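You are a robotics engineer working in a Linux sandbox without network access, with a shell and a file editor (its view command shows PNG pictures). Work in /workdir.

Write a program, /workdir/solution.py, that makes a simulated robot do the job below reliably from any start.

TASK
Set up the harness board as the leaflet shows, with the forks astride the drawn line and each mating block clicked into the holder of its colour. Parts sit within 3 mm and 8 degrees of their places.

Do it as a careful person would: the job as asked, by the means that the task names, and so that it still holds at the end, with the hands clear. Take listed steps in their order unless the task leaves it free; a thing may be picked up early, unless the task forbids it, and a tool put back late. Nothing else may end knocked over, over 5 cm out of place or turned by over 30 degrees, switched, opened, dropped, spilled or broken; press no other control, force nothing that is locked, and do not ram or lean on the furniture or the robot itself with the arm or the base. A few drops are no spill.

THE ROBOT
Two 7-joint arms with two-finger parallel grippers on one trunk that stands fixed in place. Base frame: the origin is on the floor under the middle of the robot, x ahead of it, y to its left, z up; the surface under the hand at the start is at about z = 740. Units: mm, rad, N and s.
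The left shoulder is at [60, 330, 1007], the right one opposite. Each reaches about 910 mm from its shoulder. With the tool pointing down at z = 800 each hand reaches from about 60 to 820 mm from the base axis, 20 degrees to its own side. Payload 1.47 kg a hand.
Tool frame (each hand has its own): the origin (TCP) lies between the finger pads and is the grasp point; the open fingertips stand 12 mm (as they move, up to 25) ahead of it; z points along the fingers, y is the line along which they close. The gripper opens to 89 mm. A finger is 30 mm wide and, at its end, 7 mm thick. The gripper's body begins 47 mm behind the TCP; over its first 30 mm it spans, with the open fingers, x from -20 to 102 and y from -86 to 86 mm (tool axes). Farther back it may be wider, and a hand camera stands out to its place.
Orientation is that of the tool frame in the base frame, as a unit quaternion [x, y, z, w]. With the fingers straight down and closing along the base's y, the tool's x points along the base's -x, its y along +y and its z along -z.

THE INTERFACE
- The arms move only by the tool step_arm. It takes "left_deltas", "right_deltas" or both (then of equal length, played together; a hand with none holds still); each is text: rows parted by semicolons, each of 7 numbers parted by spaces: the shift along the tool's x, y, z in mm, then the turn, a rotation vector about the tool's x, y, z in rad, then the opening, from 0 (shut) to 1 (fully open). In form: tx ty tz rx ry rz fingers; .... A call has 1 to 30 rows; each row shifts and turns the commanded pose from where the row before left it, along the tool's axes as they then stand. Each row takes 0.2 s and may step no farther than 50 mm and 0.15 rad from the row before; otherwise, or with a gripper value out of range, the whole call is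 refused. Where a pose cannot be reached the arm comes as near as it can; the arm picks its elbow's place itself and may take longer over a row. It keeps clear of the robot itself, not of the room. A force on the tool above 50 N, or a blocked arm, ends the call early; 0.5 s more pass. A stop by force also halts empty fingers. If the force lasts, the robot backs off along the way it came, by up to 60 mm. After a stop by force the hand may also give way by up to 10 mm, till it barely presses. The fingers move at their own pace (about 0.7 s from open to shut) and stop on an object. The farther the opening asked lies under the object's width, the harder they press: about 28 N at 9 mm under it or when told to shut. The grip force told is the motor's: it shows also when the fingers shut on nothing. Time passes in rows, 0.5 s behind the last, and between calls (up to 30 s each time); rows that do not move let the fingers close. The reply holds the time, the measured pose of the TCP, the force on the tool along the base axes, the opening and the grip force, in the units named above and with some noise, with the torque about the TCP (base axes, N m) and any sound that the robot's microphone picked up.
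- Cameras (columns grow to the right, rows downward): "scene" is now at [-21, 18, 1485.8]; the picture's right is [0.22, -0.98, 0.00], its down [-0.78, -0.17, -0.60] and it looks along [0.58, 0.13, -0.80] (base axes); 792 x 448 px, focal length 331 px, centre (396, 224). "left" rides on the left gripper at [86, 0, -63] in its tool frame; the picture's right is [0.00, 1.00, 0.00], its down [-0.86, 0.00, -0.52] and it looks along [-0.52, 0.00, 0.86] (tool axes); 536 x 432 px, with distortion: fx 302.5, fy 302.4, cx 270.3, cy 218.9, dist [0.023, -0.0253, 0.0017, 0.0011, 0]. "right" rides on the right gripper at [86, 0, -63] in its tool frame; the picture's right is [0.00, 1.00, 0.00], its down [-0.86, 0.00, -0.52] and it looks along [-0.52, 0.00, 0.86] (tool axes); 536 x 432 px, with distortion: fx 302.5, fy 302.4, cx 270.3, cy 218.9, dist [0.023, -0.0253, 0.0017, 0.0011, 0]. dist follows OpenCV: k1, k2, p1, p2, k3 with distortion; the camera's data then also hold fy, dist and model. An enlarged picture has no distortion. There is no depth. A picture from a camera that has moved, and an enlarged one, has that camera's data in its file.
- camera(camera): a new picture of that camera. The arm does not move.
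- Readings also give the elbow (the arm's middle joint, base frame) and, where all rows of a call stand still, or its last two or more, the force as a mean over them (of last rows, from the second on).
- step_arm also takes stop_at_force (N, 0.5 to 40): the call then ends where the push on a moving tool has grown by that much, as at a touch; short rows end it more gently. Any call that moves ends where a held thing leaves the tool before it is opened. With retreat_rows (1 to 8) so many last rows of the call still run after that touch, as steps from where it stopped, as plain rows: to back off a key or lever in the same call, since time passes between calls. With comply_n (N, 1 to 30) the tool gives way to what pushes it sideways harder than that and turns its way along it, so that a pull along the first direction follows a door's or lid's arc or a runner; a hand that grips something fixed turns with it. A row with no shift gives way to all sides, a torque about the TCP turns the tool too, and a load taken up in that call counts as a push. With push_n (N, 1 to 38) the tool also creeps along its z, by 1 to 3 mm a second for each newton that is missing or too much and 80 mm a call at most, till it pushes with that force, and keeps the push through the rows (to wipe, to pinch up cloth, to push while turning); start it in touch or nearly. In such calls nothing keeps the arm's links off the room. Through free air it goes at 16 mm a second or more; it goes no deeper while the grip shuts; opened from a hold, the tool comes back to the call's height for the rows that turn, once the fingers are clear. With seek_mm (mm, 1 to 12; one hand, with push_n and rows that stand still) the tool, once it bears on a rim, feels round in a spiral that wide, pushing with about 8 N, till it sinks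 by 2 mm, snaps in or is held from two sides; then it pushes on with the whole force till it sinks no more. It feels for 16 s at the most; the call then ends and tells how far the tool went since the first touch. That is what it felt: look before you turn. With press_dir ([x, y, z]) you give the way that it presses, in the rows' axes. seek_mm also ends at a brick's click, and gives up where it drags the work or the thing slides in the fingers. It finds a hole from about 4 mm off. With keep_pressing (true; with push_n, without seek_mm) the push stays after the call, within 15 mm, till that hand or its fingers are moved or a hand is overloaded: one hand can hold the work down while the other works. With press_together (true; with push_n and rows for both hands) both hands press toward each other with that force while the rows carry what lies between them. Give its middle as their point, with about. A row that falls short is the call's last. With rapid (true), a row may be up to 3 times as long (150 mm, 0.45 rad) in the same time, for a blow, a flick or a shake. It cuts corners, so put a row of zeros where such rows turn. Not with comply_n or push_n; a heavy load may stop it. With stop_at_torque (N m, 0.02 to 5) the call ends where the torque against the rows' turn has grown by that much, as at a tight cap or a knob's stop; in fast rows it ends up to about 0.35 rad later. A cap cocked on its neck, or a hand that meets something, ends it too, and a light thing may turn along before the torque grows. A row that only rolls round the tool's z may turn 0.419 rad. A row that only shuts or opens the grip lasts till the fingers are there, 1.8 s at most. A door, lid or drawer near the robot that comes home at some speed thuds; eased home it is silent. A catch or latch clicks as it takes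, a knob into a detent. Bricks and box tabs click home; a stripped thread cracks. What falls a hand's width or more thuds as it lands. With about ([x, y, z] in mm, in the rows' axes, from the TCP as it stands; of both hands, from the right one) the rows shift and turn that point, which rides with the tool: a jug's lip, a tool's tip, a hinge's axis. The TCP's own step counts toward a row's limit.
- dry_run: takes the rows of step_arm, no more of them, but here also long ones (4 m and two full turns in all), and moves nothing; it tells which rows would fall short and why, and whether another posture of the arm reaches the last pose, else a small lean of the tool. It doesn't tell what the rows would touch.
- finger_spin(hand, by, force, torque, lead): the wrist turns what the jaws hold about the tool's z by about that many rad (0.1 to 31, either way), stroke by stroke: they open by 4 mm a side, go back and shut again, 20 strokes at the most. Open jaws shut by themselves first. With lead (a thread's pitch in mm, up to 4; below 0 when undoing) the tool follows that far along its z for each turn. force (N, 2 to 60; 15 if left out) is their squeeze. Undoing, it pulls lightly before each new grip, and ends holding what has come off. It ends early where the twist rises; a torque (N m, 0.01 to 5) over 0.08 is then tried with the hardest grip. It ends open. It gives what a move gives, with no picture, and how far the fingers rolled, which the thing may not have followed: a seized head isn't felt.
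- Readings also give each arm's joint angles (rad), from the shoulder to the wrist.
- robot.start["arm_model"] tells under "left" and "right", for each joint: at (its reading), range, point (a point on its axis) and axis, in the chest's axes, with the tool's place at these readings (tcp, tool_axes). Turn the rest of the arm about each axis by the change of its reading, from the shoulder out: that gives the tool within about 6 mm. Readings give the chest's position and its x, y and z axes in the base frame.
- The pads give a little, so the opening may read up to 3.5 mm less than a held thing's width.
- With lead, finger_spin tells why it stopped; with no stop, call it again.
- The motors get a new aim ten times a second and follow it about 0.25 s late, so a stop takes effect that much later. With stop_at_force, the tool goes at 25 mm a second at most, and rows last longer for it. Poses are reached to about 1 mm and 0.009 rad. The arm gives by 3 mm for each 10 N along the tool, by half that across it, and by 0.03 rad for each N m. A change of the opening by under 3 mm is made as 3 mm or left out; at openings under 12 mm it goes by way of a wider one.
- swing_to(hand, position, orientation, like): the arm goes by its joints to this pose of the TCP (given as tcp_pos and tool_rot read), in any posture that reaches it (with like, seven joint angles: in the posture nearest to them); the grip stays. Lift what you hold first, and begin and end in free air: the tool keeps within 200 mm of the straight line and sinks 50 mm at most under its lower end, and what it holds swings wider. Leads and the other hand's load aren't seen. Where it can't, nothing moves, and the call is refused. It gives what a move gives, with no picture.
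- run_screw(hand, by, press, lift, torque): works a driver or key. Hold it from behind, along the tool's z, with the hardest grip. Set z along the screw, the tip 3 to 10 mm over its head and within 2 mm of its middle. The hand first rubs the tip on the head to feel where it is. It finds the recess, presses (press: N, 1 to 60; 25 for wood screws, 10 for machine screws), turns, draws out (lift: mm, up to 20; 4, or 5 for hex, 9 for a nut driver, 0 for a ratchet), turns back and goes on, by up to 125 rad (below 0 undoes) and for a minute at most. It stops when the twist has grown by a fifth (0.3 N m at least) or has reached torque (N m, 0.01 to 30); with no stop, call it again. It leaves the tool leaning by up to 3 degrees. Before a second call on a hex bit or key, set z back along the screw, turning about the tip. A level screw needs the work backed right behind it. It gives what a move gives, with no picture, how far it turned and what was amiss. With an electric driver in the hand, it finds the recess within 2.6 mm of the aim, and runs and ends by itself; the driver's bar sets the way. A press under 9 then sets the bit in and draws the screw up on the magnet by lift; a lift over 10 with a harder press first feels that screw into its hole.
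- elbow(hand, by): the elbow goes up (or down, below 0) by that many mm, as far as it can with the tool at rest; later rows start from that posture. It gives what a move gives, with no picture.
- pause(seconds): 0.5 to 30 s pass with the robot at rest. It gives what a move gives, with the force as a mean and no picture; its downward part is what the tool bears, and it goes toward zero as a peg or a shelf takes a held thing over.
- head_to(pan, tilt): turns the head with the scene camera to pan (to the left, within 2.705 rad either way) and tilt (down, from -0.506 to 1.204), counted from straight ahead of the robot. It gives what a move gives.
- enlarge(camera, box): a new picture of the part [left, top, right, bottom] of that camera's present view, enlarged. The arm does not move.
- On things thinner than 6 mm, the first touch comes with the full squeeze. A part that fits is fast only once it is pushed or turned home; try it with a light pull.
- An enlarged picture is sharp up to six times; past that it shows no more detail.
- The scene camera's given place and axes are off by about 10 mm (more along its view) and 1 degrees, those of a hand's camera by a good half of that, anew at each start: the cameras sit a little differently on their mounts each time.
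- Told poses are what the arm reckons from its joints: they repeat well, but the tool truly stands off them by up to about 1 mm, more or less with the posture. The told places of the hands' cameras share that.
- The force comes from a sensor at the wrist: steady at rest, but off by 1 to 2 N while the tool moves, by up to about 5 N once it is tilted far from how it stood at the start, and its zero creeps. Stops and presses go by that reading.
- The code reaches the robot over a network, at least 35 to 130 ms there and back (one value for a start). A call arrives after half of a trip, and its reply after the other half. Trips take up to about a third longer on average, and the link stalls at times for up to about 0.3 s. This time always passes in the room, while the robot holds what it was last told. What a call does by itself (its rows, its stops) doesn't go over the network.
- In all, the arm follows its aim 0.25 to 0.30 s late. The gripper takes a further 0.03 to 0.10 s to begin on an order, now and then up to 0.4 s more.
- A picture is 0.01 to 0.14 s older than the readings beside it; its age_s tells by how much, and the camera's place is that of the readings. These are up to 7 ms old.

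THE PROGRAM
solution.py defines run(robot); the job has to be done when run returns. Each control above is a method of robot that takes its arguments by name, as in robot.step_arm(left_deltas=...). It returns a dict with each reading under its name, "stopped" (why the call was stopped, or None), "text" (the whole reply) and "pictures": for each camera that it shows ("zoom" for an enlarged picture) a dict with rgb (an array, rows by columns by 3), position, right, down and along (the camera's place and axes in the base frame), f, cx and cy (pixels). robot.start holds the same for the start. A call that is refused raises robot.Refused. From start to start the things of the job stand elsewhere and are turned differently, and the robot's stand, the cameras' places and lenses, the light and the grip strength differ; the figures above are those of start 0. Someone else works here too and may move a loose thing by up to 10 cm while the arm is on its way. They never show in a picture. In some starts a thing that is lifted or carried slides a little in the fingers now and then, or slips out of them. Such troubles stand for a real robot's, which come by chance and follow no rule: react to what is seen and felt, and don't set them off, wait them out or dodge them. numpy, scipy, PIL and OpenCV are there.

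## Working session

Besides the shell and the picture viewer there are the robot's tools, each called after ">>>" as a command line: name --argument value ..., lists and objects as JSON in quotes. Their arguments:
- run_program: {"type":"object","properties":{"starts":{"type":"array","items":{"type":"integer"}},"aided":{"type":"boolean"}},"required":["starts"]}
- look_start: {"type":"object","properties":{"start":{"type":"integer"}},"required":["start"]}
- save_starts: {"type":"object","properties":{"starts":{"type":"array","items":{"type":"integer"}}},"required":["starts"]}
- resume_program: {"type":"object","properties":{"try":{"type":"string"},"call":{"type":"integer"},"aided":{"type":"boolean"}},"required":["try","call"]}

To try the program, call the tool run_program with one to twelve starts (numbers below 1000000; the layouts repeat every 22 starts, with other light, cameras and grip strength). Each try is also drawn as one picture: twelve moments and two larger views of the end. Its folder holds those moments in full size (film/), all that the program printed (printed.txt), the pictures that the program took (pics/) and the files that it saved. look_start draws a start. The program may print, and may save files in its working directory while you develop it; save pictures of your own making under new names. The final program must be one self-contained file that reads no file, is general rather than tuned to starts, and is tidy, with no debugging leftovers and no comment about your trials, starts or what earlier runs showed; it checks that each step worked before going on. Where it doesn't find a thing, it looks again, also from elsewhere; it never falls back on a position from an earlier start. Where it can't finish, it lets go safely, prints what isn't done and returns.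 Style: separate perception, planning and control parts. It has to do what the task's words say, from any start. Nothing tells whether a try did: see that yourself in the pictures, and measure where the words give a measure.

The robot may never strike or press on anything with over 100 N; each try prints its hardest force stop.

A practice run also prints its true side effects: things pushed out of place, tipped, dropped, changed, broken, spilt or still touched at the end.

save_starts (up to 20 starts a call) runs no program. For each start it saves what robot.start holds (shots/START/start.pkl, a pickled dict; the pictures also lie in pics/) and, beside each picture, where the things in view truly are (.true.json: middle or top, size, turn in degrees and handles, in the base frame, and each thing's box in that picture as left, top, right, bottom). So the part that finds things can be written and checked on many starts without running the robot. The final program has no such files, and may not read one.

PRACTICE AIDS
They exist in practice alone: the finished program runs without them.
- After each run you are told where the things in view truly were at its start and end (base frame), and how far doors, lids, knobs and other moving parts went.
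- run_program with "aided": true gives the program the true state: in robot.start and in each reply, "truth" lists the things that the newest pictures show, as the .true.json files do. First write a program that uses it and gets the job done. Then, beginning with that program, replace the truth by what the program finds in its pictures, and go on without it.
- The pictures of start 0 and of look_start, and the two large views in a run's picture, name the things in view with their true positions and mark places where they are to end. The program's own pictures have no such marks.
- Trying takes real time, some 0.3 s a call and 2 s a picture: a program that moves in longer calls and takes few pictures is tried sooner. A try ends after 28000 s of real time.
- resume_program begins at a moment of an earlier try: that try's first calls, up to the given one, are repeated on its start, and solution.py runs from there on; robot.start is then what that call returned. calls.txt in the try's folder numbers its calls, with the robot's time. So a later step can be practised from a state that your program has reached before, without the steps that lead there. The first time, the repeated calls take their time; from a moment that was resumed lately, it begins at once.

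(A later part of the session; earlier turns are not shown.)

```bash
cd /workdir/dev && cat src/15_kin.py src/20_vision.py src/22_board.py
```

```text
SHOULDER = {side: np.array([60.0, 330.0 * SIGN[side], 1007.0]) for side in SIDES}
MIRROR = {'left': np.array([-1, 1, -1, 1, -1, 1, -1]), 'right': np.ones(7)}
JOINT_LOW = np.array([-3.054, -2.024, -3.054, -0.052, -3.054, -1.658, -3.054])
JOINT_HIGH = np.array([3.054, 2.059, 3.054, 3.159, 3.054, 3.106, 3.054])
UPPER_ARM = np.array([52.5, 0, 293.0])
FOREARM = np.array([-77.5, 0, 342.5])
WRIST_TO_TOOL = np.array([-76.0, 0, 246.8])


def forward(side, joints):
    """Tool poses, elbows and wrists for an array of joint angles."""
    q = np.atleast_2d(joints) * MIRROR[side]
    upper = Rotation.from_euler('ZYZ', q[:, :3])
    fore = upper * Rotation.from_euler('Y', q[:, 3:4])
    hand = fore * Rotation.from_euler('ZY', q[:, 4:6])
    elbow = SHOULDER[side] + upper.apply(UPPER_ARM)
    wrist = elbow + fore.apply(FOREARM)
    tools = np.tile(np.eye(4), (len(q), 1, 1))
    tools[:, :3, :3] = (hand * Rotation.from_euler('Z', q[:, 6:] + np.pi)).as_matrix()
    tools[:, :3, 3] = wrist + hand.apply(WRIST_TO_TOOL)
    return tools, elbow, wrist


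def solve_arm(side, tools, spins):
    """Joint angles (tools, postures, 7) for given angles of the last joint; NaN where none.

    Also returns the cosine of the elbow's swivel away from straight up.
    """
    def dot(a, b):
        return np.einsum('...c,...c->...', a, b)

    x, y, z, position = (tools[:, None, :3, column] for column in range(4))
    spins = np.tile(spins, 2)
    branch = np.repeat([1.0, -1.0], len(spins) // 2)
    cos, sin = np.cos(spins)[:, None], np.sin(spins)[:, None]
    hand_x, hand_y = sin * y - cos * x, -sin * x - cos * y
    wrist = position - SHOULDER[side] - WRIST_TO_TOOL[0] * hand_x - WRIST_TO_TOOL[2] * z
    upper, fore = np.linalg.norm(UPPER_ARM), np.linalg.norm(FOREARM)
    straight = np.arctan2(*UPPER_ARM[::2]) - np.arctan2(*FOREARM[::2])
    with np.errstate(invalid='ignore', divide='ignore'):
        q4 = straight + np.arccos((dot(wrist, wrist) - upper ** 2 - fore ** 2) / (2 * upper * fore))
        lead = np.arctan2(UPPER_ARM[0] + FOREARM[0] * np.cos(q4) + FOREARM[2] * np.sin(q4),
                          UPPER_ARM[2] - FOREARM[0] * np.sin(q4) + FOREARM[2] * np.cos(q4))
        line = unit(wrist)
        share = dot(line, hand_y)
        across = unit(hand_y - share[..., None] * line)
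        k = -share / np.tan(q4 - lead) / np.sqrt(1 - share ** 2)
        down = k[..., None] * across + (branch * np.sqrt(1 - k ** 2))[..., None] * np.cross(line, across)
    hinge = np.cross(line, down)
    upper_x = np.cos(lead)[..., None] * down + np.sin(lead)[..., None] * line
    upper_z = np.cos(lead)[..., None] * line - np.sin(lead)[..., None] * down
    fore_x = np.cos(q4)[..., None] * upper_x - np.sin(q4)[..., None] * upper_z
    fore_z = np.sin(q4)[..., None] * upper_x + np.cos(q4)[..., None] * upper_z
    flip = np.sign(-upper_x[..., 2])
    joints = np.stack([
        np.arctan2(flip * upper_z[..., 1], flip * upper_z[..., 0]),
        flip * np.arccos(np.clip(upper_z[..., 2], -1, 1)),
        np.arctan2(flip * hinge[..., 2], -flip * upper_x[..., 2]),
        q4,
        np.arctan2(-dot(fore_x, hand_y), dot(hinge, hand_y)),
        np.arctan2(-dot(fore_z, hand_x), dot(fore_z, z)),
        np.broadcast_to(spins, q4.shape)], -1)
    return joints * MIRROR[side], -down[..., 2] / np.sqrt(1 - line[..., 2] ** 2)


# ======================================================================
# Perception: pictures, colour classes and model fitting
# ======================================================================

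@dataclass(eq=False)
class Camera:
    """One camera: its mount on the tool, that mount's error and the table's colour in it."""
    name: str
    mount: np.ndarray = None
    correction: np.ndarray = field(default_factory=lambda: np.eye(4))
    table_colour: np.ndarray = None


def commonest_green(log_colours):
    """The most frequent greenish colour, which is that of the table."""
    tints = log_colours[:, ::2] - log_colours[:, 1:2]
    greenish = (tints.mean(1) < -0.1) & (log_colours[:, 1] > 4)
    counts, reds, blues = np.histogram2d(*tints[greenish].T, bins=50, range=[(-1.2, 0.3)] * 2)
    red, blue = np.unravel_index(cv2.blur(counts, (3, 3)).argmax(), counts.shape)
    alike = greenish & (np.abs(tints - (reds[red], blues[blue])) < 0.08).all(1)
    return np.median(log_colours[alike], axis=0)


class View:
    """One picture, free of distortion, with its pixels sorted into colour classes."""

    def __init__(self, camera, picture, tool=None, width=None, load=()):
        self.camera, self.tool, self.width, self.load = camera, tool, width, load
        f, cx, cy = picture['f'], picture['cx'], picture['cy']
        self.f = f
        self.matrix = np.array([[f, 0, cx - 0.5], [0, f, cy - 0.5], [0, 0, 1]])
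        axes = np.array([picture['right'], picture['down'], picture['along']]).T
        self.told = pose(Rotation.from_matrix(axes).as_matrix(), picture['position'])
        if tool is not None:
            if camera.mount is None:
                camera.mount = inverse(tool) @ self.told
            self.told = tool @ camera.mount
        rgb = np.ascontiguousarray(picture['rgb'])
        seen = np.full(rgb.shape[:2], 255, np.uint8)
        if 'dist' in picture:
            rgb, seen = (cv2.undistort(image, self.matrix, np.array(picture['dist'], float))
                         for image in (rgb, seen))
        self.image = cv2.GaussianBlur(rgb.astype(np.float32), (0, 0), 0.8)
        self.classes = np.where(seen == 255, self._classify(), np.uint8(UNSEEN))
        self.labels = self.classes
        self.mark_fingers()

    @property
    def pose(self):
        return self.told @ self.camera.correction

    @property
    def eye(self):
        return self.pose[:3, 3]

    def _classify(self):
        log = np.log(self.image + 4)
        if self.camera.table_colour is None:
            self.camera.table_colour = commonest_green(log.reshape(-1, 3))
        log = log - self.camera.table_colour
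        red, blue = log[..., 0] - log[..., 1], log[..., 2] - log[..., 1]
        table_tint = (red > -0.28) & (red < 0.09) & (np.abs(blue) < 0.16)
        wood_tint = (red > 0.27) & (red < 0.85) & (blue < 0.02) & (blue > -0.62)
        ground = np.r_[log[..., 1][table_tint], log[..., 1][wood_tint] - 0.1, 0]
        light = self.light = log[..., 1] - np.clip(np.percentile(ground, 65), -0.5, 0.5)
        classes = [
            (RED, (red > 0.85) & (blue > -0.4 * red + 0.1)),
            (GREEN, (red < -0.28) & (blue < 0.05)),
            (BLUE, (blue > 0.45) & (red < 0.1)),
            (YELLOW, (blue < -0.62) & (red > 0.1) & (red < 0.6) & (light > -1.4)),
            (DARK, (light < -1.0) & (red < 0.5)),
            (TABLE, table_tint),
            (DARK, (light < -0.55) & (red < 0.45) & (blue > -0.08)),
            (WOOD, (red > 0.27) & (blue < 0.02)),
            (PALE, light > -0.1)]
        return np.select([mask for _, mask in classes], [label for label, _ in classes], OTHER).astype(np.uint8)

    def mark_fingers(self):
        """Label the pixels of the hand's own fingers and of its load."""
        if self.tool is None:
            return
        fingers = self.silhouette(finger_pieces(self.width), self.tool, 1.2)
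        coloured = (self.classes >= RED) & (self.classes <= YELLOW)
        hand = (fingers & ~coloured) | self.silhouette(self.load, self.tool, 2.5)
        self.labels = np.where(hand, np.uint8(HAND), self.classes)

    def evidence(self, colour, window=np.s_[:]):
        """For each pixel, how much it speaks for (up to 1) or against a thing of this colour."""
        weights = np.zeros(HAND + 1, np.float32)
        weights[[TABLE, WOOD, PALE, colour]] = -1, -0.7, -0.7, 1
        labels = self.labels[window]
        if colour != DARK:
            return weights[labels]
        blurred = np.clip((-0.42 - self.light[window]) / 0.25, -1, 0.6).astype(np.float32)
        return np.where(labels == TABLE, blurred, weights[labels])

    def project(self, points, where=np.eye(4)):
        """Pixels and depths of points given in the frame of pose where."""
        local = apply(inverse(self.pose) @ where, points)
        depth = np.maximum(local[:, 2], 1.0)
        return local[:, :2] / depth[:, None] * self.f + self.matrix[:2, 2], depth

    def contains(self, pixels, margin=0):
        height, width = self.labels.shape
        return ((pixels >= margin) & (pixels <= (width - 1 - margin, height - 1 - margin))).all(-1)

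    def labels_at(self, pixels):
        inside = self.contains(pixels)
        column, row = np.moveaxis(np.rint(pixels * inside[..., None]).astype(int), -1, 0)
        return np.where(inside, self.labels[row, column], UNSEEN)

    def silhouette(self, pieces, where, margin=0.0):
        pieces = [piece + margin * np.sign(piece - piece.mean(0)) for piece in pieces]
        return fill_hulls(self.labels.shape, [self.project(piece, where)[0] for piece in pieces]) > 0

    def on_plane(self, image, grid, z):
        """An image of this view laid onto a level plane, as the cells of a grid."""
        plane = np.array([[0, grid.cell, grid.origin[0]], [grid.cell, 0, grid.origin[1]],
                          [0, 0, z], [0, 0, 1]])
        homography = self.matrix @ (inverse(self.pose) @ plane)[:3]
        blend = cv2.INTER_NEAREST if image.dtype == np.uint8 else cv2.INTER_LINEAR
        flat = cv2.warpPerspective(image, homography, grid.size[::-1],
                                   flags=blend | cv2.WARP_INVERSE_MAP)
        rows, columns = np.ogrid[:grid.size[0], :grid.size[1]]
        flat[homography[2, 0] * columns + homography[2, 1] * rows + homography[2, 2] <= 0] = 0
        return flat


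class Grid:
    """Square cells over a level area; rows run along x and columns along y."""

    def __init__(self, low, high, cell):
        self.origin, self.cell = np.array(low, float), cell
        self.size = tuple(int(n) + 1 for n in (np.array(high) - low) / cell)

    def pixels(self, points):
        return (points[..., :2] - self.origin)[..., ::-1] / self.cell

    def place(self, row, column):
        return self.origin + self.cell * np.stack([row, column], -1)

    def index(self, points):
        cells = np.rint((points[..., :2] - self.origin) / self.cell).astype(np.int32)
        return np.clip(cells[..., 0], 0, self.size[0] - 1), np.clip(cells[..., 1], 0, self.size[1] - 1)


def fill_hulls(size, point_sets):
    mask = np.zeros(size, np.uint8)
    for pixels in point_sets:
        corners = np.rint(np.clip(pixels, -4000, 4000) * 16).astype(np.int32)
        cv2.fillConvexPoly(mask, cv2.convexHull(corners), 1, shift=4)
    return mask


@dataclass
class Edges:
    """Model edge points and where a view shows them, measured across each edge."""
    view: View
    points: np.ndarray
    normals: np.ndarray
    found: np.ndarray       # pixel position along the normal
    scale: np.ndarray       # pixels per mm
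    lengths: np.ndarray
    outline: np.ndarray     # which of them lie against the background
    expected: float         # length of outline that the view should show

    def misses(self, where):
        """How far, in mm, the shown edges lie from the model's at this pose."""
        pixels, _ = self.view.project(self.points, where)
        return (self.found - (pixels * self.normals).sum(1)) / self.scale

    def near(self, where, limit):
        good = np.abs(self.misses(where)) < limit
        return Edges(self.view, self.points[good], self.normals[good], self.found[good],
                     self.scale[good], self.lengths[good], self.outline[good], self.expected)


def visible_edges(shape, view, where, blind=None):
    """Which edge points of a shape a view should show, their pixels, normals and pixels per mm.

    Also tells which of them lie against the background.
    """
    eye = apply(inverse(where), view.eye[None])[0]
    sight = eye - shape.points
    front_a, front_b = (shape.face_a * sight).sum(1) > 0, (shape.face_b * sight).sum(1) > 0
    chosen = (front_a != front_b) | (front_a & front_b & (shape.sharp | shape.rim))
    pixels, depth = view.project(shape.points, where)
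    chosen &= view.contains(pixels, 3) & (np.abs((shape.tangents * unit(sight)).sum(1)) < 0.97)
    if shape is BOARD:
        chosen &= shape.rim
    index = np.flatnonzero(chosen)
    points, sight = shape.points[index], sight[index]
    across = unit(np.cross(shape.tangents[index], sight))
    across *= np.sign((across * shape.outward[index]).sum(1, keepdims=True))
    hit = shape.first_hit(eye, points + 0.3 * across)
    keep = (hit > 1 - 1.0 / depth[index]) | shape.rim[index]
    if blind is not None:
        column, row = np.rint(pixels[index]).astype(int).T
        keep &= ~blind[row, column]
    keep &= view.labels_at(pixels[index]) != UNSEEN
    index, points, across = index[keep], points[keep], across[keep]
    pixels = pixels[index]
    tangents = unit(view.project(points + 0.1 * shape.tangents[index], where)[0] - pixels)
    normals = np.c_[-tangents[:, 1], tangents[:, 0]]
    outside = view.project(points + 0.1 * across, where)[0] - pixels
    normals *= np.sign((normals * outside).sum(1, keepdims=True))
    return index, pixels, normals, view.f / depth[index], np.isinf(hit[keep]) & ~shape.rim[index]


def find_edges(shape, colour, view, where, reach, blind=None):
    """Search the picture for the visible edges of a shape, up to reach mm to either side.

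    With a colour, the outline of that colour counts; without one, any edge does.
    """
    visible = visible_edges(shape, view, where, blind)
    index, pixels, normals, scale, outline = (each[view.labels_at(visible[1]) != HAND] for each in visible)
    rim, lengths = shape.rim[index], shape.lengths[index]
    offsets, good = strongest_steps(view, colour, pixels, normals, np.maximum(reach * scale, 2.5), outline, rim)
    counted = rim if shape is BOARD else outline | (colour is None)
    return Edges(view, shape.points[index][good], normals[good], ((pixels * normals).sum(1) + offsets)[good],
                 scale[good], lengths[good], counted[good], lengths[counted].sum())


# For each colour, the mix of log red, green and blue that sets it off from its surroundings.
TRAITS = {RED: (1, -1, 0), GREEN: (-0.8, 1, -0.2), BLUE: (-0.5, -0.5, 1), YELLOW: (0.3, 0.7, -1),
          DARK: (-0.3, -0.4, -0.3), WOOD: (1, -1, 0)}


def strongest_steps(view, colour, pixels, normals, reach, outline, rim):
    """Offset of the likeliest step in the picture along each normal, and whether there is one."""
    if not len(pixels):
        return np.zeros(0), np.zeros(0, bool)
    half = 12
    step = reach / half
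    offsets = np.arange(-half - 1, half + 2) * step[:, None]
    line = pixels[:, None] + offsets[..., None] * normals[:, None]
    gap = np.maximum(step, 1.0)[:, None, None] * normals[:, None]
    inner, outer = (cv2.remap(view.image, spot.astype(np.float32), None, cv2.INTER_LINEAR,
                              borderMode=cv2.BORDER_REPLICATE) for spot in (line - gap, line + gap))
    change = np.linalg.norm(outer - inner, axis=2)
    contrast = change / (np.linalg.norm(outer + inner, axis=2) / 2 + 25)
    if colour is None:
        plausible = 1 / (contrast + 0.2)
    else:
        margin = (np.maximum(step, 1.0) + 1.5)[:, None, None] * normals[:, None]
        within, beyond = view.labels_at(line - margin), view.labels_at(line + margin)
        fading = np.log((inner + 4) / (outer + 4)) @ TRAITS[colour] > 0.1
        starts, goes_on = within == colour, beyond == colour
        on_outline = np.select([starts & ~goes_on, fading, starts & (colour != DARK)], [1, 0.4, 0.25], 0)
        plausible = np.select([rim[:, None], outline[:, None]],
                              [goes_on & (outer.sum(2) > inner.sum(2)), on_outline * (beyond != UNSEEN)],
                              starts & goes_on)
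    peak = (change[:, 1:-1] >= change[:, :-2]) & (change[:, 1:-1] >= change[:, 2:])
    score = (contrast * plausible)[:, 1:-1] * peak
    score *= (contrast[:, 1:-1] > 0.06) * np.exp(-0.7 * np.linspace(-1, 1, 2 * half + 1) ** 2)
    rows, best = np.arange(len(pixels)), score.argmax(1) + 1
    before, top, after = (change[rows, best + k] for k in (-1, 0, 1))
    fine = 0.5 * (before - after) / np.minimum(before - 2 * top + after, -1e-6)
    return offsets[rows, best] + np.clip(fine, -0.5, 0.5) * step, score.max(1) > 0


@dataclass
class Fit:
    pose: np.ndarray
    support: float      # share of the expected outline that the pictures bear out
    seen: float         # length of that outline
    edges: list

    def closeness(self, tolerance):
        """Like support, but with edges counting the less the farther off they lie."""
        borne = sum(e.lengths @ (e.outline * np.exp(-0.5 * (e.misses(self.pose) / tolerance) ** 2)) for e in self.edges)
        return borne / max(self.seen, 1e-6)


def fit_shape(shape, colour, views, start, doubt, frame=None, reach=3.0, noise=0.15, blind=None):
    """Move a shape until its edges lie on those in the views.

    Doubt holds the standard deviations of the start, as three shifts and three
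    turns in the given frame (by default level, at the shape's middle).
    """
    if frame is None:
        frame = shift(*apply(start, shape.middle[None])[0])
    doubt = np.array(doubt, float)
    into, local = frame, inverse(frame) @ start
    motion = np.zeros(6)
    final = max(0.6, 2.5 * noise)
    for span in np.r_[np.geomspace(max(reach, final), final, 5), final]:
        where = into @ twist(motion) @ local
        edges = [find_edges(shape, colour, view, where, span, blind) for view in views]
        sigma = np.concatenate([np.hypot(noise, 0.4 / e.scale) for e in edges])
        weight = np.concatenate([e.lengths * np.where(e.outline, 1, 0.4) for e in edges]) / 5 / sigma ** 2
        misses = stacked_misses(edges, where)
        slopes = np.array([(misses - stacked_misses(edges, into @ twist(motion + d) @ local)) / 0.01
                           for d in 0.01 * np.eye(6)]).T
        step = np.zeros(6)
        for tolerance in (1.0, 0.5, 0.3, 0.2):
            left = (misses - slopes @ step) / np.maximum(span * tolerance, sigma)
            weighted = slopes.T * (weight / (1 + left ** 2) ** 2)
            step = np.linalg.solve(weighted @ slopes + np.diag(doubt ** -2),
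                                   weighted @ misses - motion / doubt ** 2)
        motion += step
    where = into @ twist(motion) @ local
    borne = sum(e.lengths[e.outline & (np.abs(e.misses(where)) < np.maximum(final, 1.5 / e.scale))].sum()
                for e in edges)
    seen = sum(e.expected for e in edges)
    return Fit(where, borne / max(seen, 1e-6), seen, edges)


def stacked_misses(edges, where):
    return np.concatenate([e.misses(where) for e in edges])


# ======================================================================
# Perception: the board, and the cameras' calibration on it
# ======================================================================

BENCH = ((150, -760), (1060, 760))
MAP = Grid(*BENCH, 2.0)


def board_template(yaw, cell):
    """The board from above: wood against table around it, and the stripe."""
    grid = Grid((-200, -200), (200, 200), cell)
    x, y = BOARD_HALF

    def area(half_x, span_y):
        corners = apply(turn('z', yaw), box(half_x, span_y, 0))
        return fill_hulls(grid.size, [grid.pixels(corners)]).astype(np.float32)

    stripe = area(x, (-y, STRIPE_WIDTH - y))
    return 2 * area(x, y) - area(x + 14, y + 14) - stripe, 4 * stripe


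def match_board(view, near=None):
    """Rough pose of the board from its outline and stripe, and how well it matches (up to 1)."""
    cell = 3.0
    if near is None:
        grid, yaws = Grid(*BENCH, cell), np.arange(0, 360, 3)
    else:
        grid = Grid(near[:2, 3] - 245, near[:2, 3] + 245, cell)
        yaws = np.degrees(np.arctan2(near[1, 0], near[0, 0])) + np.arange(-5, 6)
    labels = view.on_plane(view.labels, grid, BOARD_Z)
    wood = (labels == WOOD).astype(np.float32) - (labels == TABLE)
    red = (labels == RED).astype(np.float32)
    best = (-np.inf, None)
    for yaw in yaws:
        body, stripe = board_template(yaw, cell)
        score = (cv2.matchTemplate(wood, body, cv2.TM_CCORR) + cv2.matchTemplate(red, stripe, cv2.TM_CCORR))
        row, column = np.unravel_index(score.argmax(), score.shape)
        share = score.max() / (np.abs(body).sum() + stripe.sum())
        if share > best[0]:
            best = (share, shift(*(grid.place(row, column) + 200), BOARD_Z) @ turn('z', yaw))
    return best[1], best[0]


def sight_rims(view, near, reach):
    """The rims of the board's holes in a view and the board's pose that they give, or None."""
    doubt = (10, 10, 12, 2, 2, 3)
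    fit = fit_shape(BOARD, WOOD, [view], near, doubt, reach=reach, noise=0.3)
    fit = fit_shape(BOARD, WOOD, [view], fit.pose, doubt, reach=2, noise=0.3)
    if fit.support < 0.45 or fit.seen < 200:
        return None
    return fit.edges[0].near(fit.pose, 0.8), fit.pose


def level(board):
    return shift(*board[:2, 3], BOARD_Z) @ turn('z', np.degrees(np.arctan2(board[1, 0], board[0, 0])))


def calibrate(rims, board, cameras):
    """Find the board's pose, and these cameras' mounting errors, that explain the rims seen."""
    doubt = np.r_[30, 30, 0.3, 0.1, 0.1, 5, (7, 7, 10, 0.7, 0.7, 0.7) * len(cameras)]

    def residuals(values):
        for camera, error in zip(cameras, values[6:].reshape(-1, 6)):
            camera.correction = twist(error)
        where = board @ twist(values[:6])
        return np.concatenate([edges.misses(where) / 4 for edges in rims] + [values / doubt])

    values = least_squares(residuals, np.zeros(len(doubt)), x_scale=doubt).x
    residuals(values)
    return level(board @ twist(values[:6]))


def locate_board(views, near, cameras=()):
    """The board's pose, or None if the views don't agree on it. The cameras named are calibrated on it."""
    sightings = []
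    for view in views:
        rough, share = match_board(view, near)
        if share > 0.45 and (sighting := sight_rims(view, rough, 9)):
            sightings.append(sighting)
    if not sightings:
        return None
    board = calibrate([rims for rims, _ in sightings], level(sightings[0][1]), cameras)
    sightings = filter(None, (sight_rims(view, board, 7) for view in views))
    agreed = [rims for rims, where in sightings if apart(where, board)[0] < 12]
    if not agreed or any(sum(rims.view.camera is camera for rims in agreed) < 3 for camera in cameras):
        return None
    board = calibrate(agreed, board, cameras)
    for view in views:
        view.mark_fingers()
    return board if max(np.abs(rims.misses(board)).mean() for rims in agreed) < 2.5 else None
```

```bash
cd /workdir/dev && cat src/28_closeup.py src/40_space.py 
```

```text
# ======================================================================
# Perception: close looks before a part is taken or put in
# ======================================================================

PEG = Shape([peg()], spacing=0.4)


def is_gone(part, view):
    """Whether a view shows the bare ground where a part should be."""
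    if np.linalg.norm(view.eye - part.middle) > 420 or not view.contains(view.project(part.corners)[0]).all():
        return False
    inside = view.silhouette(part.kind.shape.pieces, part.pose)
    ground = np.isin(view.labels[inside], (TABLE,) if part.seat is None else (TABLE, WOOD))
    return (ground & (view.evidence(part.colour, inside) < -0.5)).mean() > 0.7


def wood_is_gone(view, board, racks):
    """Whether a view shows the table where the board or a rack should be."""
    tops = ~grown(~(racks | footprint(apply(board, BOARD.corners))), 8)
    places = MAP.place(*np.nonzero(tops))
    pixels, depth = view.project(np.c_[places, np.full(len(places), WOOD_TOP)])
    return ((view.labels_at(pixels) == TABLE) & (depth > 40) & (depth < 350)).sum() * MAP.cell ** 2 > 700


def hidden_by(parts, view):
    """The pixels in which these parts stand."""
    hidden = np.zeros(view.labels.shape, bool)
    for part in parts:
        if view.project(part.corners)[1].min() > 20:
            hidden |= view.silhouette(part.kind.shape.pieces, part.pose, 1.5)
    return hidden


def with_peg_seen(post, view):
    """A round post's pose, spun about its axis as the square peg under it shows."""
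    blind = view.silhouette(post.kind.shape.pieces[1:], post.pose, 0.3)
    fits = [fit_shape(PEG, post.colour, [view], post.pose @ turn('z', spin), (0.3, 0.3, 0.5, 0.1, 0.1, 15),
                      post.pose, reach=1.2, noise=0.1, blind=blind) for spin in range(0, 90, 15)]
    best = inverse(post.pose) @ max(fits, key=lambda fit: fit.closeness(0.2)).pose
    return post.pose @ turn('z', (np.degrees(np.arctan2(best[1, 0], best[0, 0])) + 45) % 90 - 45)


def edge_strengths(view, scale, blind):
    """For each of eight directions, how clearly each pixel lies on an edge across it: from -0.3 to 0.7."""
    slopes = [cv2.Sobel(view.image, cv2.CV_32F, *order, ksize=3) / 4 for order in ((1, 0), (0, 1))]
    brightness = np.linalg.norm(view.image, axis=2) + 25
    size = 2 * int(0.3 * scale) + 1
    strengths = []
    for angle in np.arange(8) * np.pi / 8:
        across, lengthwise = (np.linalg.norm(float(np.cos(a)) * slopes[0] + float(np.sin(a)) * slopes[1], axis=2)
                              for a in (angle, angle + np.pi / 2))
        strength = np.clip(((across - lengthwise) / brightness - 0.03) / 0.12, 0, 1)
        strength = cv2.blur(cv2.dilate(strength, np.ones((size, size))), (size, size)) - 0.3
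        strengths.append(np.where((view.labels == HAND) | blind, 0, strength))
    return np.array(strengths)


def search(shape, view, starts, shifts, blind):
    """For each start and each shift of it, the length of edge that a view bears out."""
    strengths = edge_strengths(view, view.f / np.linalg.norm(view.eye - starts[0][:3, 3]), blind)
    into_view = inverse(view.pose)
    scores = []
    for start in starts:
        index, _, normals, _, _ = visible_edges(shape, view, start)
        directions = np.rint(np.arctan2(normals[:, 1], normals[:, 0]) / (np.pi / 8)).astype(int) % 8
        local = apply(into_view @ start, shape.points[index]) + (shifts @ into_view[:3, :3].T)[:, None]
        pixels = local[..., :2] / local[..., 2:] * view.f + view.matrix[:2, 2]
        column, row = np.moveaxis(np.clip(np.rint(pixels), 0, np.array(view.labels.shape[::-1]) - 1).astype(int), -1, 0)
        scores.append(strengths[directions, row, column] @ shape.lengths[index])
    return np.array(scores)


def sight(part, view, frame, turns, shifts, doubt, blind=False):
    """A part's pose in a close view, or None if it isn't there.

    It is sought at all pairs of the turns and shifts given in a frame, and then fitted.
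    """
    shape = part.kind.shape
    starts = np.array([frame @ twist((0, 0, 0, *angles)) @ inverse(frame) @ part.pose for angles in turns])
    moves = shifts @ frame[:3, :3].T
    scores = search(shape, view, starts, moves, blind)
    unlikely = 0.012 * (np.linalg.norm(shifts, axis=1) + np.minimum(np.linalg.norm(turns, axis=1), 20)[:, None] / 2)
    scores = scores / max(scores.max(), 1) - unlikely
    fits = []
    for index in np.argsort(-scores.max(1))[:4]:
        best = scores[index].argmax()
        fit = fit_shape(shape, None, [view], shift(*moves[best]) @ starts[index], doubt, frame, 1.2,
                        blind=None if blind is False else blind)
        fits.append((fit.closeness(0.3) - unlikely[index, best], fit))
    fit = max(fits, key=lambda entry: entry[0])[1]
    sight.fit = fit
    return fit.pose if fit.support > 0.45 else None


def lattice(*ranges):
    """All triples from three ranges, each given as (greatest, step) or as a list of values."""
    return np.array(list(product(*(np.arange(-r[0], r[0] + 0.01, r[1]) if isinstance(r, tuple) else r for r in ranges))))


def sight_resting(part, view):
    """The pose of a part that rests near where it is thought to be, or None."""
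    lying = abs(part.pose[2, 2]) < 0.5
    yaws = [0] if part.kind.round and not lying else np.add.outer([0, 90, 180, -90][:1 + 3 * lying], np.arange(-12, 13, 3))
    return sight(part, view, shift(*part.middle), lattice([0], [0], np.ravel(yaws)), lattice((6, 0.75), (6, 0.75), [0]),
                 (2, 2, 0.8, 1, 1, 3))


def sight_held(part, view):
    """The pose of a part in the fingers, where it may have slid or swung; or None."""
    pads = view.tool @ shift(z=fingertip(view.width) - 12)
    if part.kind.round:
        pads[:3, 3] = apply(part.pose, part.kind.grips[0].frame[None, :3, 3])[0]
    rolls = (12, 3) if part.kind.round else [0]
    where = sight(part, view, pads, lattice(rolls, (21, 1.5), [0]), lattice((7, 0.7), (0.7, 0.7), (9, 1)),
                  (1.5, 0.7, 1.5, 3 if part.kind.round else 0.7, 2, 0.7))
    if where is None or not part.kind.round:
        return where
    return with_peg_seen(Part(part.kind, part.colour, where), view)


def sight_seat(seat, board, view, parts):
    """The pose of a seat, from the holes around it or from its holder; or None."""
    where = board @ seat.pose
    mouth = where @ shift(z=seat.kind.depth)
    if seat.kind is BLOCK:
        shape, colour, start = HOLDER.shape, seat.colour, mouth @ shift(z=-30)
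        parts = [part for part in parts if part.kind is not HOLDER]
    else:
        shape, colour, start = BOARD, WOOD, board
    fit = fit_shape(shape, colour, [view], start, (3, 3, 2, 0.3, 0.3, 1.5), mouth, 4.0,
                    blind=hidden_by(parts, view))
    return fit.pose @ inverse(start) @ where if fit.support > 0.4 and fit.seen > 30 else None


# ======================================================================
# Planning: free space, postures and routes
# ======================================================================

class Space:
    """Sideways distance to the nearest obstacle, for points at any height."""
    LEVELS = np.r_[np.arange(TABLE_Z, 830, 2), np.arange(830, CEILING + 1, 15)]

    def __init__(self, heights, solids=()):
        self.heights = heights.copy()
        for shape, where in solids:
            for piece in shape.pieces:
                corners = apply(where, piece)
                covered = fill_hulls(MAP.size, [MAP.pixels(corners)]) > 0
                self.heights[covered] = np.maximum(self.heights[covered], corners[:, 2].max())
        layers, count = [np.zeros(MAP.size, np.uint8)], -1
        for z in self.LEVELS:
            free = (self.heights <= z).astype(np.uint8)
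            if free.sum() == count:
                layers.append(layers[-1])
                continue
            count = free.sum()
            cells = np.minimum(cv2.distanceTransform(free, cv2.DIST_L2, 5), 120)
            layers.append((np.maximum(cells - 0.5, 0) * MAP.cell).astype(np.uint8))
        self.layers = np.array(layers)
        self.layer_at = np.searchsorted(self.LEVELS, TABLE_Z - 1 + np.arange(CEILING - TABLE_Z + 3), 'right')

    def room(self, points, headroom=0.0):
        """Distance from each point to anything that reaches within headroom of its height."""
        height = (points[..., 2] - (headroom + TABLE_Z - 1)).astype(np.int32)
        return self.layers[(self.layer_at[np.clip(height, 0, len(self.layer_at) - 1)], *MAP.index(points))]

    def clearance(self, poses, points, headroom):
        """Least room around a cloud of points, at each of the poses."""
        poses, points = poses.astype(np.float32), points.astype(np.float32)
        return np.concatenate([self.room(apply(poses[i:i + 400], points), headroom).min(1)
                               for i in range(0, len(poses), 400)] + [np.zeros(0)])

    def arm_is_clear(self, elbows, wrists):
        forearm = elbows[:, None] + np.linspace(0, 1, 6)[:, None] * (wrists - elbows)[:, None]
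        return self.room(forearm, 70).min(1) > 60


def strain(joints, swivel):
    """How awkward postures are: 0 is easy, inf is out of the question."""
    margin = np.minimum(joints - JOINT_LOW, JOINT_HIGH - joints)
    q1, q3, q4, q5, q6 = (joints[..., i] for i in (0, 2, 3, 4, 5))
    cost = (2.5 * (1 - swivel) + 0.15 * q5 ** 2 + 0.05 * (q1 ** 2 + q3 ** 2)
            + (np.clip(0.4 - margin, 0, None) ** 2).sum(-1) * 15
            + np.clip(1.25 - q4, 0, None) ** 2 * 6 + np.clip(q4 - 2.5, 0, None) ** 2 * 15
            + np.clip(0.3 - q6, 0, None) ** 2 + np.clip(q6 - 2.0, 0, None) ** 2 * 5)
    allowed = ((margin.min(-1) > 0.12) & (swivel > -0.1) & (q4 > 0.72) & (q4 < 2.85)
               & (np.abs(q5) < 2.3) & (q6 > -0.9) & (q6 < 2.5))
    return np.where(allowed, cost, np.inf)


def best_postures(side, tools, space, like=None, samples=72):
    """The easiest posture for each tool pose (near like, if given) and its cost."""
    spins = np.linspace(JOINT_LOW[6] + 0.125, JOINT_HIGH[6] - 0.125, samples)
    postures, costs = np.zeros((len(tools), 7)), np.full(len(tools), np.inf)
    wrists = tools[:, :3, 3] - WRIST_TO_TOOL[2] * tools[:, :3, 2]
    within = np.flatnonzero(np.linalg.norm(wrists - SHOULDER[side], axis=1) < 720)
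    for index in np.array_split(within, len(within) // 300 + 1) if len(within) else ():
        joints, swivel = solve_arm(side, tools[index], spins)
        cost = strain(joints, swivel)
        liking = 0 if like is None else np.nan_to_num(3 * ((joints - like) ** 2).sum(-1))
        best = (np.arange(len(index)), (cost + liking).argmin(1))
        postures[index], costs[index] = joints[best], cost[best]
    found = np.flatnonzero(np.isfinite(costs))
    if len(found):
        costs[found[~space.arm_is_clear(*forward(side, postures[found])[1:])]] = np.inf
    return postures, costs


def posture_for(side, tool, space, like=None):
    postures, costs = best_postures(side, tool[None], space, like, samples=360)
    return postures[0] if np.isfinite(costs[0]) else None


def plan_route(side, start, goal, cloud, space):
    """Postures to pass on the way from start to goal, in a detour over the obstacles if need be."""
    def drawn_in(joints, share):
        wrist = forward(side, joints)[2][0] - SHOULDER[side]
        bearing = np.arctan2(wrist[1], wrist[0]) * MIRROR[side][0]
        return joints + share * (np.array([bearing, -0.55, 0, 2.1, 0, 1.6, joints[6]]) - joints)

    def margin(route):
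        path = np.vstack([np.linspace(a, b, int(np.abs(b - a).max() / 0.035) + 2)
                          for a, b in zip(route, route[1:])])
        tools, elbows, wrists = forward(side, path)
        away = np.minimum(*(np.abs(path - end).max(1) for end in (start, goal)))
        wanted = np.clip(2 + 80 * away, 0, 18)
        blocked = ~space.arm_is_clear(elbows, wrists) & (away > 0.1)
        return (space.clearance(tools, cloud, 10) - wanted - 30 * blocked).min()

    routes = [[start, goal]]
    for share, inset in ((0.12, 0.3), (0.25, 0.2), (0.25, 0.0), (0.5, 0.1), (0.5, 0.0), (1.0, 0.0)):
        vias = [drawn_in(start + t * (goal - start), share) for t in (inset, 1 - inset)]
        routes.append([start, *vias, goal])
    margins = []
    for route in routes:
        margins.append(margin(route))
        if margins[-1] >= 0:
            return route
    return routes[int(np.argmax(margins))] if max(margins) > -8 else None


def in_hops(side, route):
    """A route cut into hops so short that the tool stays near a straight line in each."""
    hops = []
    for a, b in zip(route, route[1:]):
        for count in range(1, 12):
            tools = forward(side, np.linspace(a, b, 2 * count + 1))[0][:, :3, 3]
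            bulge = np.linalg.norm(tools[1::2] - (tools[:-1:2] + tools[2::2]) / 2, axis=1).max()
            if bulge < 45 and (np.abs(b - a) / count < (1.1, 1.1, 1.1, 1.1, 1.1, 1.1, 2.6)).all():
                break
        hops += list(np.linspace(a, b, count + 1)[1:])
    return hops


def plan_viewpoint(side, mount, target, distance, heading, tilt, space, cloud):
    """A tool pose from which the hand's camera looks at target about as wished, or None."""
    tools, wishes = [], []
    for swing, lift, farther in product((0, 25, -25, 50, -50), (0, 15, -15, 30), (0, 50, 110)):
        tool = tool_pose((0, 0, 0), heading + swing, tilt + lift)
        spot = apply(tool @ mount, np.array([[0, -0.12, 1]]) * (distance + farther))[0]
        tools.append(shift(*(target - spot)) @ tool)
        wishes.append(abs(swing) / 25 + abs(lift) / 20 + farther / 40)
    tools = np.array(tools)
    costs = best_postures(side, tools, space)[1] + wishes
    costs[space.clearance(tools, cloud, 25) < 25] = np.inf
    return tools[costs.argmin()] if np.isfinite(costs.min()) else None


def bearing(side, point):
    """Heading from a shoulder to a point."""
    x, y = point[:2] - SHOULDER[side][:2]
    return np.degrees(np.arctan2(y, x))
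```

```bash
cd /workdir/dev && cat src/44_grasps.py src/48_bench.py; cat rec.py lg.sh ed.py
```

```text
# ======================================================================
# Planning: grasps, and the moves that bring a part to its seat
# ======================================================================

TILTS = (-40.0, 68.0)   # from the camera's side down to the camera's side up
PEG_IN_SIGHT = 5.0      # with more tilt, a post's flange hides its peg from the camera
OVER_FLOOR = 3.0        # least height of a fingertip over what a part rests on
CRUISE_Z = 832.0        # the hand and its load travel above this height
FINGER_PLAY = 7.0       # least gap that the open fingers leave around a part
REGRASP = 3.0           # the cost of putting a part down and taking it again


@dataclass(frozen=True, eq=False)
class Grasp:
    tool: np.ndarray    # in the part's frame
    grip: Grip
    cost: float

    @property
    def opening(self):
        """The least opening at which the fingers pass the part."""
        return self.grip.span + FINGER_PLAY


def symmetric_turns(kind):
    return [turn('z', angle) for angle in range(0, 360, kind.symmetry)]


def floors_of(kind):
    """The planes, as (up, height) in the part's frame, on which it rests or sits when home."""
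    turns = [grip.frame for grip in kind.grips] if kind.round else symmetric_turns(kind)
    ups = [sign * turned[:3, :3] @ rest[2, :3] for rest in kind.rests for turned in turns
           for sign in ((1, -1) if kind.round else (1,))]
    ups = np.unique(np.round(ups, 4) + 0.0, axis=0)
    return [(up, (kind.shape.corners @ up).min()) for up in ups] + [(np.array([0.0, 0.0, 1.0]), kind.depth)]


def best_bite(grip, axes, floors):
    """The tool's pose with these axes at which the pads cover most of a grip's faces, and that area."""
    tip = fingertip(grip.width)
    face = np.array(list(product(*(np.arange(0.5 - half, half) for half in grip.half))))
    face = apply(inverse(axes) @ grip.frame, np.insert(face, 1, 0, axis=1))
    offsets = np.array(list(product(np.arange(-12, 12.1, 2), [0], np.arange(-45, -8, 0.5))))
    relative = face - offsets[:, None]
    on_pad = (np.abs(relative[..., 0]) < 15) & (relative[..., 2] < tip) & (relative[..., 2] > tip - 24)
    areas = on_pad.sum(1) - 0.3 * np.abs(offsets[:, 0]) - 0.1 * offsets[:, 2]
    corners = apply(axes, (box(16, 0, (tip, tip)) + offsets[:, None]).reshape(-1, 3))
    for up, height in floors:
        areas[(corners @ up).reshape(len(offsets), -1).min(1) < height + OVER_FLOOR] = 0
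    return axes @ shift(*offsets[areas.argmax()]), areas.max()


@lru_cache(maxsize=None)
def grasps_of(kind):
    """The grasps that work between any two ways of resting or sitting."""
    grasps, floors = [], floors_of(kind)
    for grip, angle in product(kind.grips, np.arange(28) * 90 / 7):
        axes = grip.frame @ turn('y', angle)
        facing = [(up, height) for up, height in floors
                  if up @ axes[:3, 2] < -np.cos(np.radians(TILTS[1])) and abs(up @ axes[:3, 1]) < 0.1]
        bites = []
        for pair in combinations_with_replacement(facing, 2):
            tool, area = best_bite(grip, axes, pair)
            if area > 50 and all(apart(tool, other)[0] > 0.1 for other, _ in bites):
                bites.append((tool, area))
        grasps += [Grasp(tool @ turn('z', flip), grip, 150 / area) for tool, area in bites for flip in (0, 180)]
    return grasps


@lru_cache(maxsize=None)
def gripping_points(grip):
    """Points on the fingers, open and shut, and on the rest of the hand."""
    opening = grip.span + FINGER_PLAY
    fingers = finger_pieces(opening) + finger_pieces(grip.width)[::4]
    return (np.vstack([surface_points(piece, 8) for piece in fingers]),
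            np.vstack([surface_points(piece, 16) for piece in housing_pieces(opening)]))


def room_for_hand(grip, tools, space):
    fingers, housing = gripping_points(grip)
    return np.minimum(space.clearance(tools, fingers, 1.5), space.clearance(tools, housing, 4) - 2)


def tilt_of(tools):
    return np.degrees(np.arctan2(tools[..., 2, 0], -tools[..., 2, 2]))


def upright_enough(tools):
    tilts = tilt_of(tools)
    return (tilts > TILTS[0]) & (tilts < TILTS[1]) & (np.abs(tools[..., 2, 1]) < 0.4)


def free_spots(space, count):
    """Places on the table with room around them, well apart and within easy reach."""
    places = np.array(list(product(range(270, 700, 15), range(-450, 451, 15), [TABLE_Z + 2])), float)
    room = space.room(places).astype(float)
    merit = np.where(room > 40, np.minimum(room, 100) - 0.08 * np.abs(places[:, :2] - (420, 0)).sum(1), -np.inf)
    spots = []
    while len(spots) < count and np.isfinite(merit.max()):
        spots.append(places[merit.argmax(), :2])
        merit[np.linalg.norm(places[:, :2] - spots[-1], axis=1) < 120] = -np.inf
    return spots


@dataclass
class Move:
    """One arm holds a part in a grasp and brings it to a pose: its seat or a stop on the table."""
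    cost: float
    side: str
    grasp: Grasp
    goal: np.ndarray
    final: bool


class Errand:
    """The ways of bringing a part to a seat: directly, or after one or two stops on the table.

    Without a seat, the part is only to be put out of the way. Mishaps are the tool poses
    at which something has gone wrong before.
    """

    def __init__(self, part, seat_pose, space, mishaps):
        self.kind, self.space, self.mishaps = part.kind, space, mishaps
        self.seating = seat_pose is not None
        self.spin = np.eye(4)
        if self.kind.round and abs(part.pose[2, 2]) < 0.9:
            self.spin = turn('z', np.degrees(np.arctan2(part.pose[2, 1], part.pose[2, 0])))
        self.grasps = [Grasp(self.spin @ grasp.tool, grasp.grip, grasp.cost) for grasp in grasps_of(self.kind)]
        goals = [seat_pose @ turned for turned in symmetric_turns(self.kind)] if self.seating else []
        goals = np.array(goals) if goals else np.vstack([self._stops(1), self._stops(2)])
        self.stages = [(goals, np.zeros(len(goals)))]

    def _holding(self, side, grasps, poses, fine=False):
        """What it costs (grasps, poses) to hold the part at each pose; fine work wants an upright hand."""
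        tools = poses[None] @ np.array([grasp.tool for grasp in grasps])[:, None]
        costs = np.where(upright_enough(tools), 0.0, np.inf)
        costs += (tilt_of(tools) / (28 if fine else 70)) ** 2 + (tools[..., 2, 1] / 0.15) ** 2
        if fine and self.kind.round:
            costs[tilt_of(tools) > PEG_IN_SIGHT] = np.inf
        for mishap in self.mishaps:
            costs += 2.5 * (np.abs(tools - mishap) < (0.15, 0.15, 0.15, 15)).all((-1, -2))
        open_ = np.isfinite(costs)
        costs[open_] += 0.5 * best_postures(side, tools[open_], self.space, samples=48)[1]
        for grip in {grasp.grip for grasp in grasps}:
            open_ = np.isfinite(costs) & np.array([grasp.grip is grip for grasp in grasps])[:, None]
            room = room_for_hand(grip, tools[open_], self.space)
            costs[open_] += np.where(room >= 2, 12 / np.maximum(room, 2) ** 1.3, np.inf)
        return costs

    def _stops(self, stage):
        """Poses on the table: upright ones one move from the seat, lying ones two moves from it."""
        rests = [UPRIGHT] if stage == 1 else [self.kind.rests[1] @ turned @ inverse(self.spin)
                                              for turned in symmetric_turns(self.kind)]
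        return np.array([resting(self.kind, rest, yaw, *spot, TABLE_Z) for rest in rests for yaw in range(0, 360, 30)
                         for spot in free_spots(self.space, 8 if stage == 1 else 4)]).reshape(-1, 4, 4)

    def _stage(self, stage):
        """The goals of a stage and what it costs to go on from each."""
        if stage == len(self.stages):
            stops = self._stops(stage)
            worth = np.full(len(stops), np.inf)
            usable = [grasp for grasp in self.grasps if upright_enough(stops @ grasp.tool).any()]
            for side in SIDES:
                moves = sorted(self._onward(side, usable, stage - 1), key=lambda move: move.cost)[:30]
                if moves:
                    costs = self._holding(side, [move.grasp for move in moves], stops)
                    worth = np.minimum(worth, (costs.T + [move.cost for move in moves]).min(1))
            self.stages.append((stops[np.isfinite(worth)], worth[np.isfinite(worth)] + REGRASP))
        return self.stages[stage]

    def _onward(self, side, grasps, stage):
        """For each grasp that has one, the best move to a goal of a stage."""
        goals, worth = self._stage(stage)
        if not grasps or not len(goals):
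            return []
        final = self.seating and stage == 0
        costs = self._holding(side, grasps, goals, final) + worth
        return [Move(row.min() + grasp.cost, side, grasp, goals[row.argmin()], final)
                for grasp, row in zip(grasps, costs) if np.isfinite(row.min())]

    def _best(self, starts, stops):
        """The cheapest move, given what it costs each arm to get each grasp."""
        best = None
        for stage in range(1 + stops * self.seating):
            if best is not None and best.cost < 4 + stage * (REGRASP + 1.5):
                break
            for side, costs in starts.items():
                for move in self._onward(side, sorted(costs, key=costs.get)[:80], stage):
                    move.cost += costs[move.grasp]
                    if best is None or move.cost < best.cost:
                        best = move
        return best

    def from_rest(self, where, stops=2, extra=lambda side, tool: 0):
        """The best first move for the part at this pose, or None."""
        starts = {}
        for side in SIDES:
            costs = self._holding(side, self.grasps, where[None])[:, 0]
            starts[side] = {grasp: cost + extra(side, where @ grasp.tool)
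                            for grasp, cost in zip(self.grasps, costs) if np.isfinite(cost)}
        return self._best(starts, stops)

    def from_hand(self, side, grasp):
        """The best move for the part as an arm holds it, or None."""
        return self._best({side: {grasp: 1.0}}, 2)


def hover_over(tool, cloud):
    """The pose straight above a tool pose at which the hand and its load clear all parts."""
    return shift(z=max(45.0, CRUISE_Z - apply(tool, cloud)[:, 2].min())) @ tool


def is_near(tool, other):
    """Whether a short straight move leads from one tool pose to the other."""
    distance, angle = apart(tool, other)
    return distance < 20 and angle < 20


def suits(part, seat):
    return part.kind is seat.kind and part.colour == seat.colour


def parts_besides(parts):
    """The (kind, colour) of each part that the leaflet needs besides these."""
    needed = [(seat.kind, seat.colour) for step in leaflet_steps() for seat in step]
    for part in parts:
        needed.remove((part.kind, part.colour))
    return needed


@dataclass
class Bench:
    """What is known of the bench."""
    board: np.ndarray
    parts: list
    heights: np.ndarray
    racks: np.ndarray
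    mishaps: list

    def space(self, without=None):
        solids = [(part.kind.shape, part.pose) for part in self.parts if part is not without]
        return Space(self.heights, solids + [(BOARD, self.board)])

    def move_board(self, board):
        self.board = board
        for part in self.parts:
            if part.seat is not None:
                part.pose = board @ part.seat.pose

    def loose_parts(self):
        return [part for part in self.parts if part.seat is None]

    def open_seats(self, seats):
        return [seat for seat in seats if all(part.seat is not seat for part in self.parts)]

    def still_seated(self, board, views):
        """The seated parts that the views still show, on the board as it now lies."""
        self.move_board(board)
        return [part for part in self.parts if part.seat is not None
                and sum(is_gone(part, view) for view in views) < 2]

    def adopt_those_in_place(self, parts):
        """Count as seated the parts that stand in their holes already."""
        for part, seat in product(parts, sum(leaflet_steps()[:3], [])):
            offsets = [apart(part.pose @ turned, self.board @ seat.pose) for turned in symmetric_turns(seat.kind)]
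            if suits(part, seat) and self.open_seats([seat]) and any(
                    distance < 4 and (angle < 15 or seat.kind.round) for distance, angle in offsets):
                part.seat = seat
        self.move_board(self.board)

    def remoteness(self, seat):
        return min(np.linalg.norm((self.board @ seat.pose)[:2, 3] - SHOULDER[side][:2]) for side in SIDES)

    def errand(self, part, seat):
        return Errand(part, None if seat is None else self.board @ seat.pose, self.space(without=part), self.mishaps)


def plan_next(bench, seats):
    """The part to take next, the seat that it is meant for and the first move; or None.

    The remotest seat is served first, while the board is still clear. A part that lies on
    the board, or next to one that can't be taken, is put out of the way (its seat is None).
    """
    def cheapest(parts, seat):
        errands = {part: bench.errand(part, seat) for part in parts}
        best = None
        for stops in (0, 2):
            for part, errand in errands.items():
                move = errand.from_rest(part.pose, stops) if best is None or best[2].cost > 8 or not stops else None
                if move is not None and (best is None or move.cost < best[2].cost):
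                    best = part, seat, move
        return best

    loose = bench.loose_parts()
    on_board = [part for part in loose if (np.abs(apply(inverse(bench.board), part.corners)[:, :2])
                                           < np.subtract(BOARD_HALF, 8)).all(1).any()]
    seats = sorted(seats, key=bench.remoteness, reverse=True)
    wishes = [([part for part in on_board if suits(part, seat)], seat) for seat in seats] + [(on_board, None)]
    wishes += [([part for part in loose if suits(part, seat)], seat) for seat in seats]
    needed = [part for part in loose if any(suits(part, seat) for seat in seats)]
    wishes += [([part for part in loose if any(0 < np.linalg.norm(part.middle - other.middle) < 110
                                               for other in needed)], None)]
    return next(filter(None, (cheapest(parts, seat) for parts, seat in wishes)), None)


# ---------------- development wrapper (not part of the final program) ----------------
import pickle as _pk, time as _tm, traceback as _tb
np.set_printoptions(precision=1, suppress=True, linewidth=170)
def _vec(T): return np.r_[T[:3, 3], Rotation.from_matrix(T[:3, :3]).as_rotvec(degrees=True)]
class _Rec:
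    def __init__(s, robot):
        s._r = robot; s.start = robot.start; s.Refused = robot.Refused; s.log = [('start', {}, s._strip(robot.start))]; s.t = 0; s.ev = []; s.txt = []
    def _strip(s, r):
        r = dict(r)
        if r.get('pictures'):
            r['pictures'] = {k: {**v, 'rgb': cv2.imencode('.png', np.ascontiguousarray(v['rgb']), [cv2.IMWRITE_PNG_COMPRESSION, 1])[1].tobytes()} for k, v in r['pictures'].items()}
        return r
    def __getattr__(s, name):
        def call(**kw):
            t = _tm.time()
            try: r = getattr(s._r, name)(**kw)
            except s.Refused as e:
                s.log.append((name, kw, str(e))); s.say('REFUSED', e); raise
            s.t += _tm.time() - t
            s.log.append((name, kw, s._strip(r if name in ('camera', 'enlarge') else {**r, 'pictures': None})))
            if name in ('camera', 'enlarge'): s.lastpic = len(s.log) - 1
            extra = [l for l in r['text'].split('\n') if l and not l.startswith(('left', 'right', 'chest', 'head', 'clock'))]
            if name in ("step_arm", "swing_to"):
                odd = [l for l in extra if not l.startswith(("stopped", "done", "truth", "picture"))]
                if r["stopped"] and "as much as was asked" not in r["stopped"] or odd: s.say("   reply", str(r["stopped"])[:90], odd)
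            return r
        return call
    def say(s, *a): s.txt.append(f'[{len(s.log) - 1}] ' + ' '.join(str(x) for x in a))
def _pp(p): return (KINDS.index(p.kind), p.colour, p.pose.copy())
def _hook(owner, name, after):
    f = getattr(owner, name) if owner else globals()[name]
    def g(*a, **k):
        r = f(*a, **k); after(r, *a, **k); return r
    setattr(owner, name, g) if owner else globals().__setitem__(name, g)
def _vw(v): return (REC.lastpic, v.camera.name, v.camera.mount, v.camera.correction, v.camera.table_colour, v.tool, v.width)
def _sighted(tag):
    def after(r, part, view):
        REC.ev.append((tag, _vw(view), _pp(part), r))
        REC.say('  ', tag, part.kind.name, None if r is None else (apply(r, part.kind.shape.middle[None])[0], _vec(inverse(part.pose) @ r)))
    return after
def _seat(r, seat, board, view, parts):
    REC.ev.append(('seat', _vw(view), seat.name, board, [_pp(p) for p in parts], r)); REC.say('   seat', seat.name, None if r is None else _vec(inverse(board @ seat.pose) @ r))
def _plan(r, bench, seats):
    if r is None: return REC.say('PLAN none')
    p, s, m = r
    REC.say('PLAN', p.kind.name, p.middle, s and s.name, m.side, 'w', m.grasp.grip.width, 'tilt %.0f>%.0f' % (tilt_of(p.pose @ m.grasp.tool), tilt_of(m.goal @ m.grasp.tool)), 'final' if m.final else m.goal[:3, 3], 'cost %.1f' % m.cost)
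def _surveyed(r, job):
    b = job.bench; REC.ev.append(('bench', len(REC.log), b.board, [(*_pp(p), p.seat and p.seat.name) for p in b.parts], b.heights.astype(np.float16), b.racks, {s: a.camera.correction for s, a in job.arms.items()}))
    REC.say('SURVEY', _vec(b.board), len(b.parts), 'parts,', len(b.loose_parts()), 'loose')
    if len(b.parts) < 15: print('survey: only', len(b.parts))
_hook(None, 'sight_resting', _sighted('rest')); _hook(None, 'sight_held', _sighted('held')); _hook(None, 'sight_seat', _seat); _hook(None, 'plan_next', _plan)
_hook(Job, 'survey', _surveyed)
_hook(Arm, 'feel_down', lambda r, arm, target, force: REC.say('   feel', force, 'left %.1f' % r, 'xy', arm.tool[:2, 3] - target[:2, 3], 'F', arm.force))
_hook(Arm, 'set_opening', lambda r, arm, w: w < arm.width - 3 and REC.say('   grip %.1f' % arm.width))
_hook(Setback, '__init__', lambda r, e, msg: REC.say('SETBACK', msg))
_run = run
def run(robot):
    rec = _Rec(robot); t = _tm.time()
    globals()['REC'] = rec
    try: _run(rec)
    except Exception: print(_tb.format_exc()[-1500:])
    finally:
        _pk.dump(rec.log, open('rec.pkl', 'wb')); _pk.dump(rec.ev, open('ev.pkl', 'wb')); open('log.txt', 'w').write('\n'.join(rec.txt) + '\n')
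        print('calls', len(rec.log), 'real', round(_tm.time() - t), 'in robot', round(rec.t))
#!/bin/bash
grep -v "as much as was asked" /workdir/runs/$1/log.txt | sed 's/array//g; s/  */ /g; s/\[ /[/g; s/ at column / /; s/, row /,/' | awk -F'[][]' -v a=${2:-0} -v b=${3:-99999} '$2>=a && $2<=b'
def sub(fn,a,b,cnt=1):
    import glob
    fn=glob.glob(f'/workdir/dev/src/{fn}*.py')[0] if not '/' in fn else fn
    s=open(fn).read(); assert a in s,(fn,a); open(fn,'w').write(s.replace(a,b,cnt))
def between(fn,a,b,new):
    import glob
    fn=glob.glob(f'/workdir/dev/src/{fn}*.py')[0] if not '/' in fn else fn
    s=open(fn).read(); i=s.index(a); j=len(s) if b is None else s.index(b,i); open(fn,'w').write(s[:i]+new+s[j:])
```

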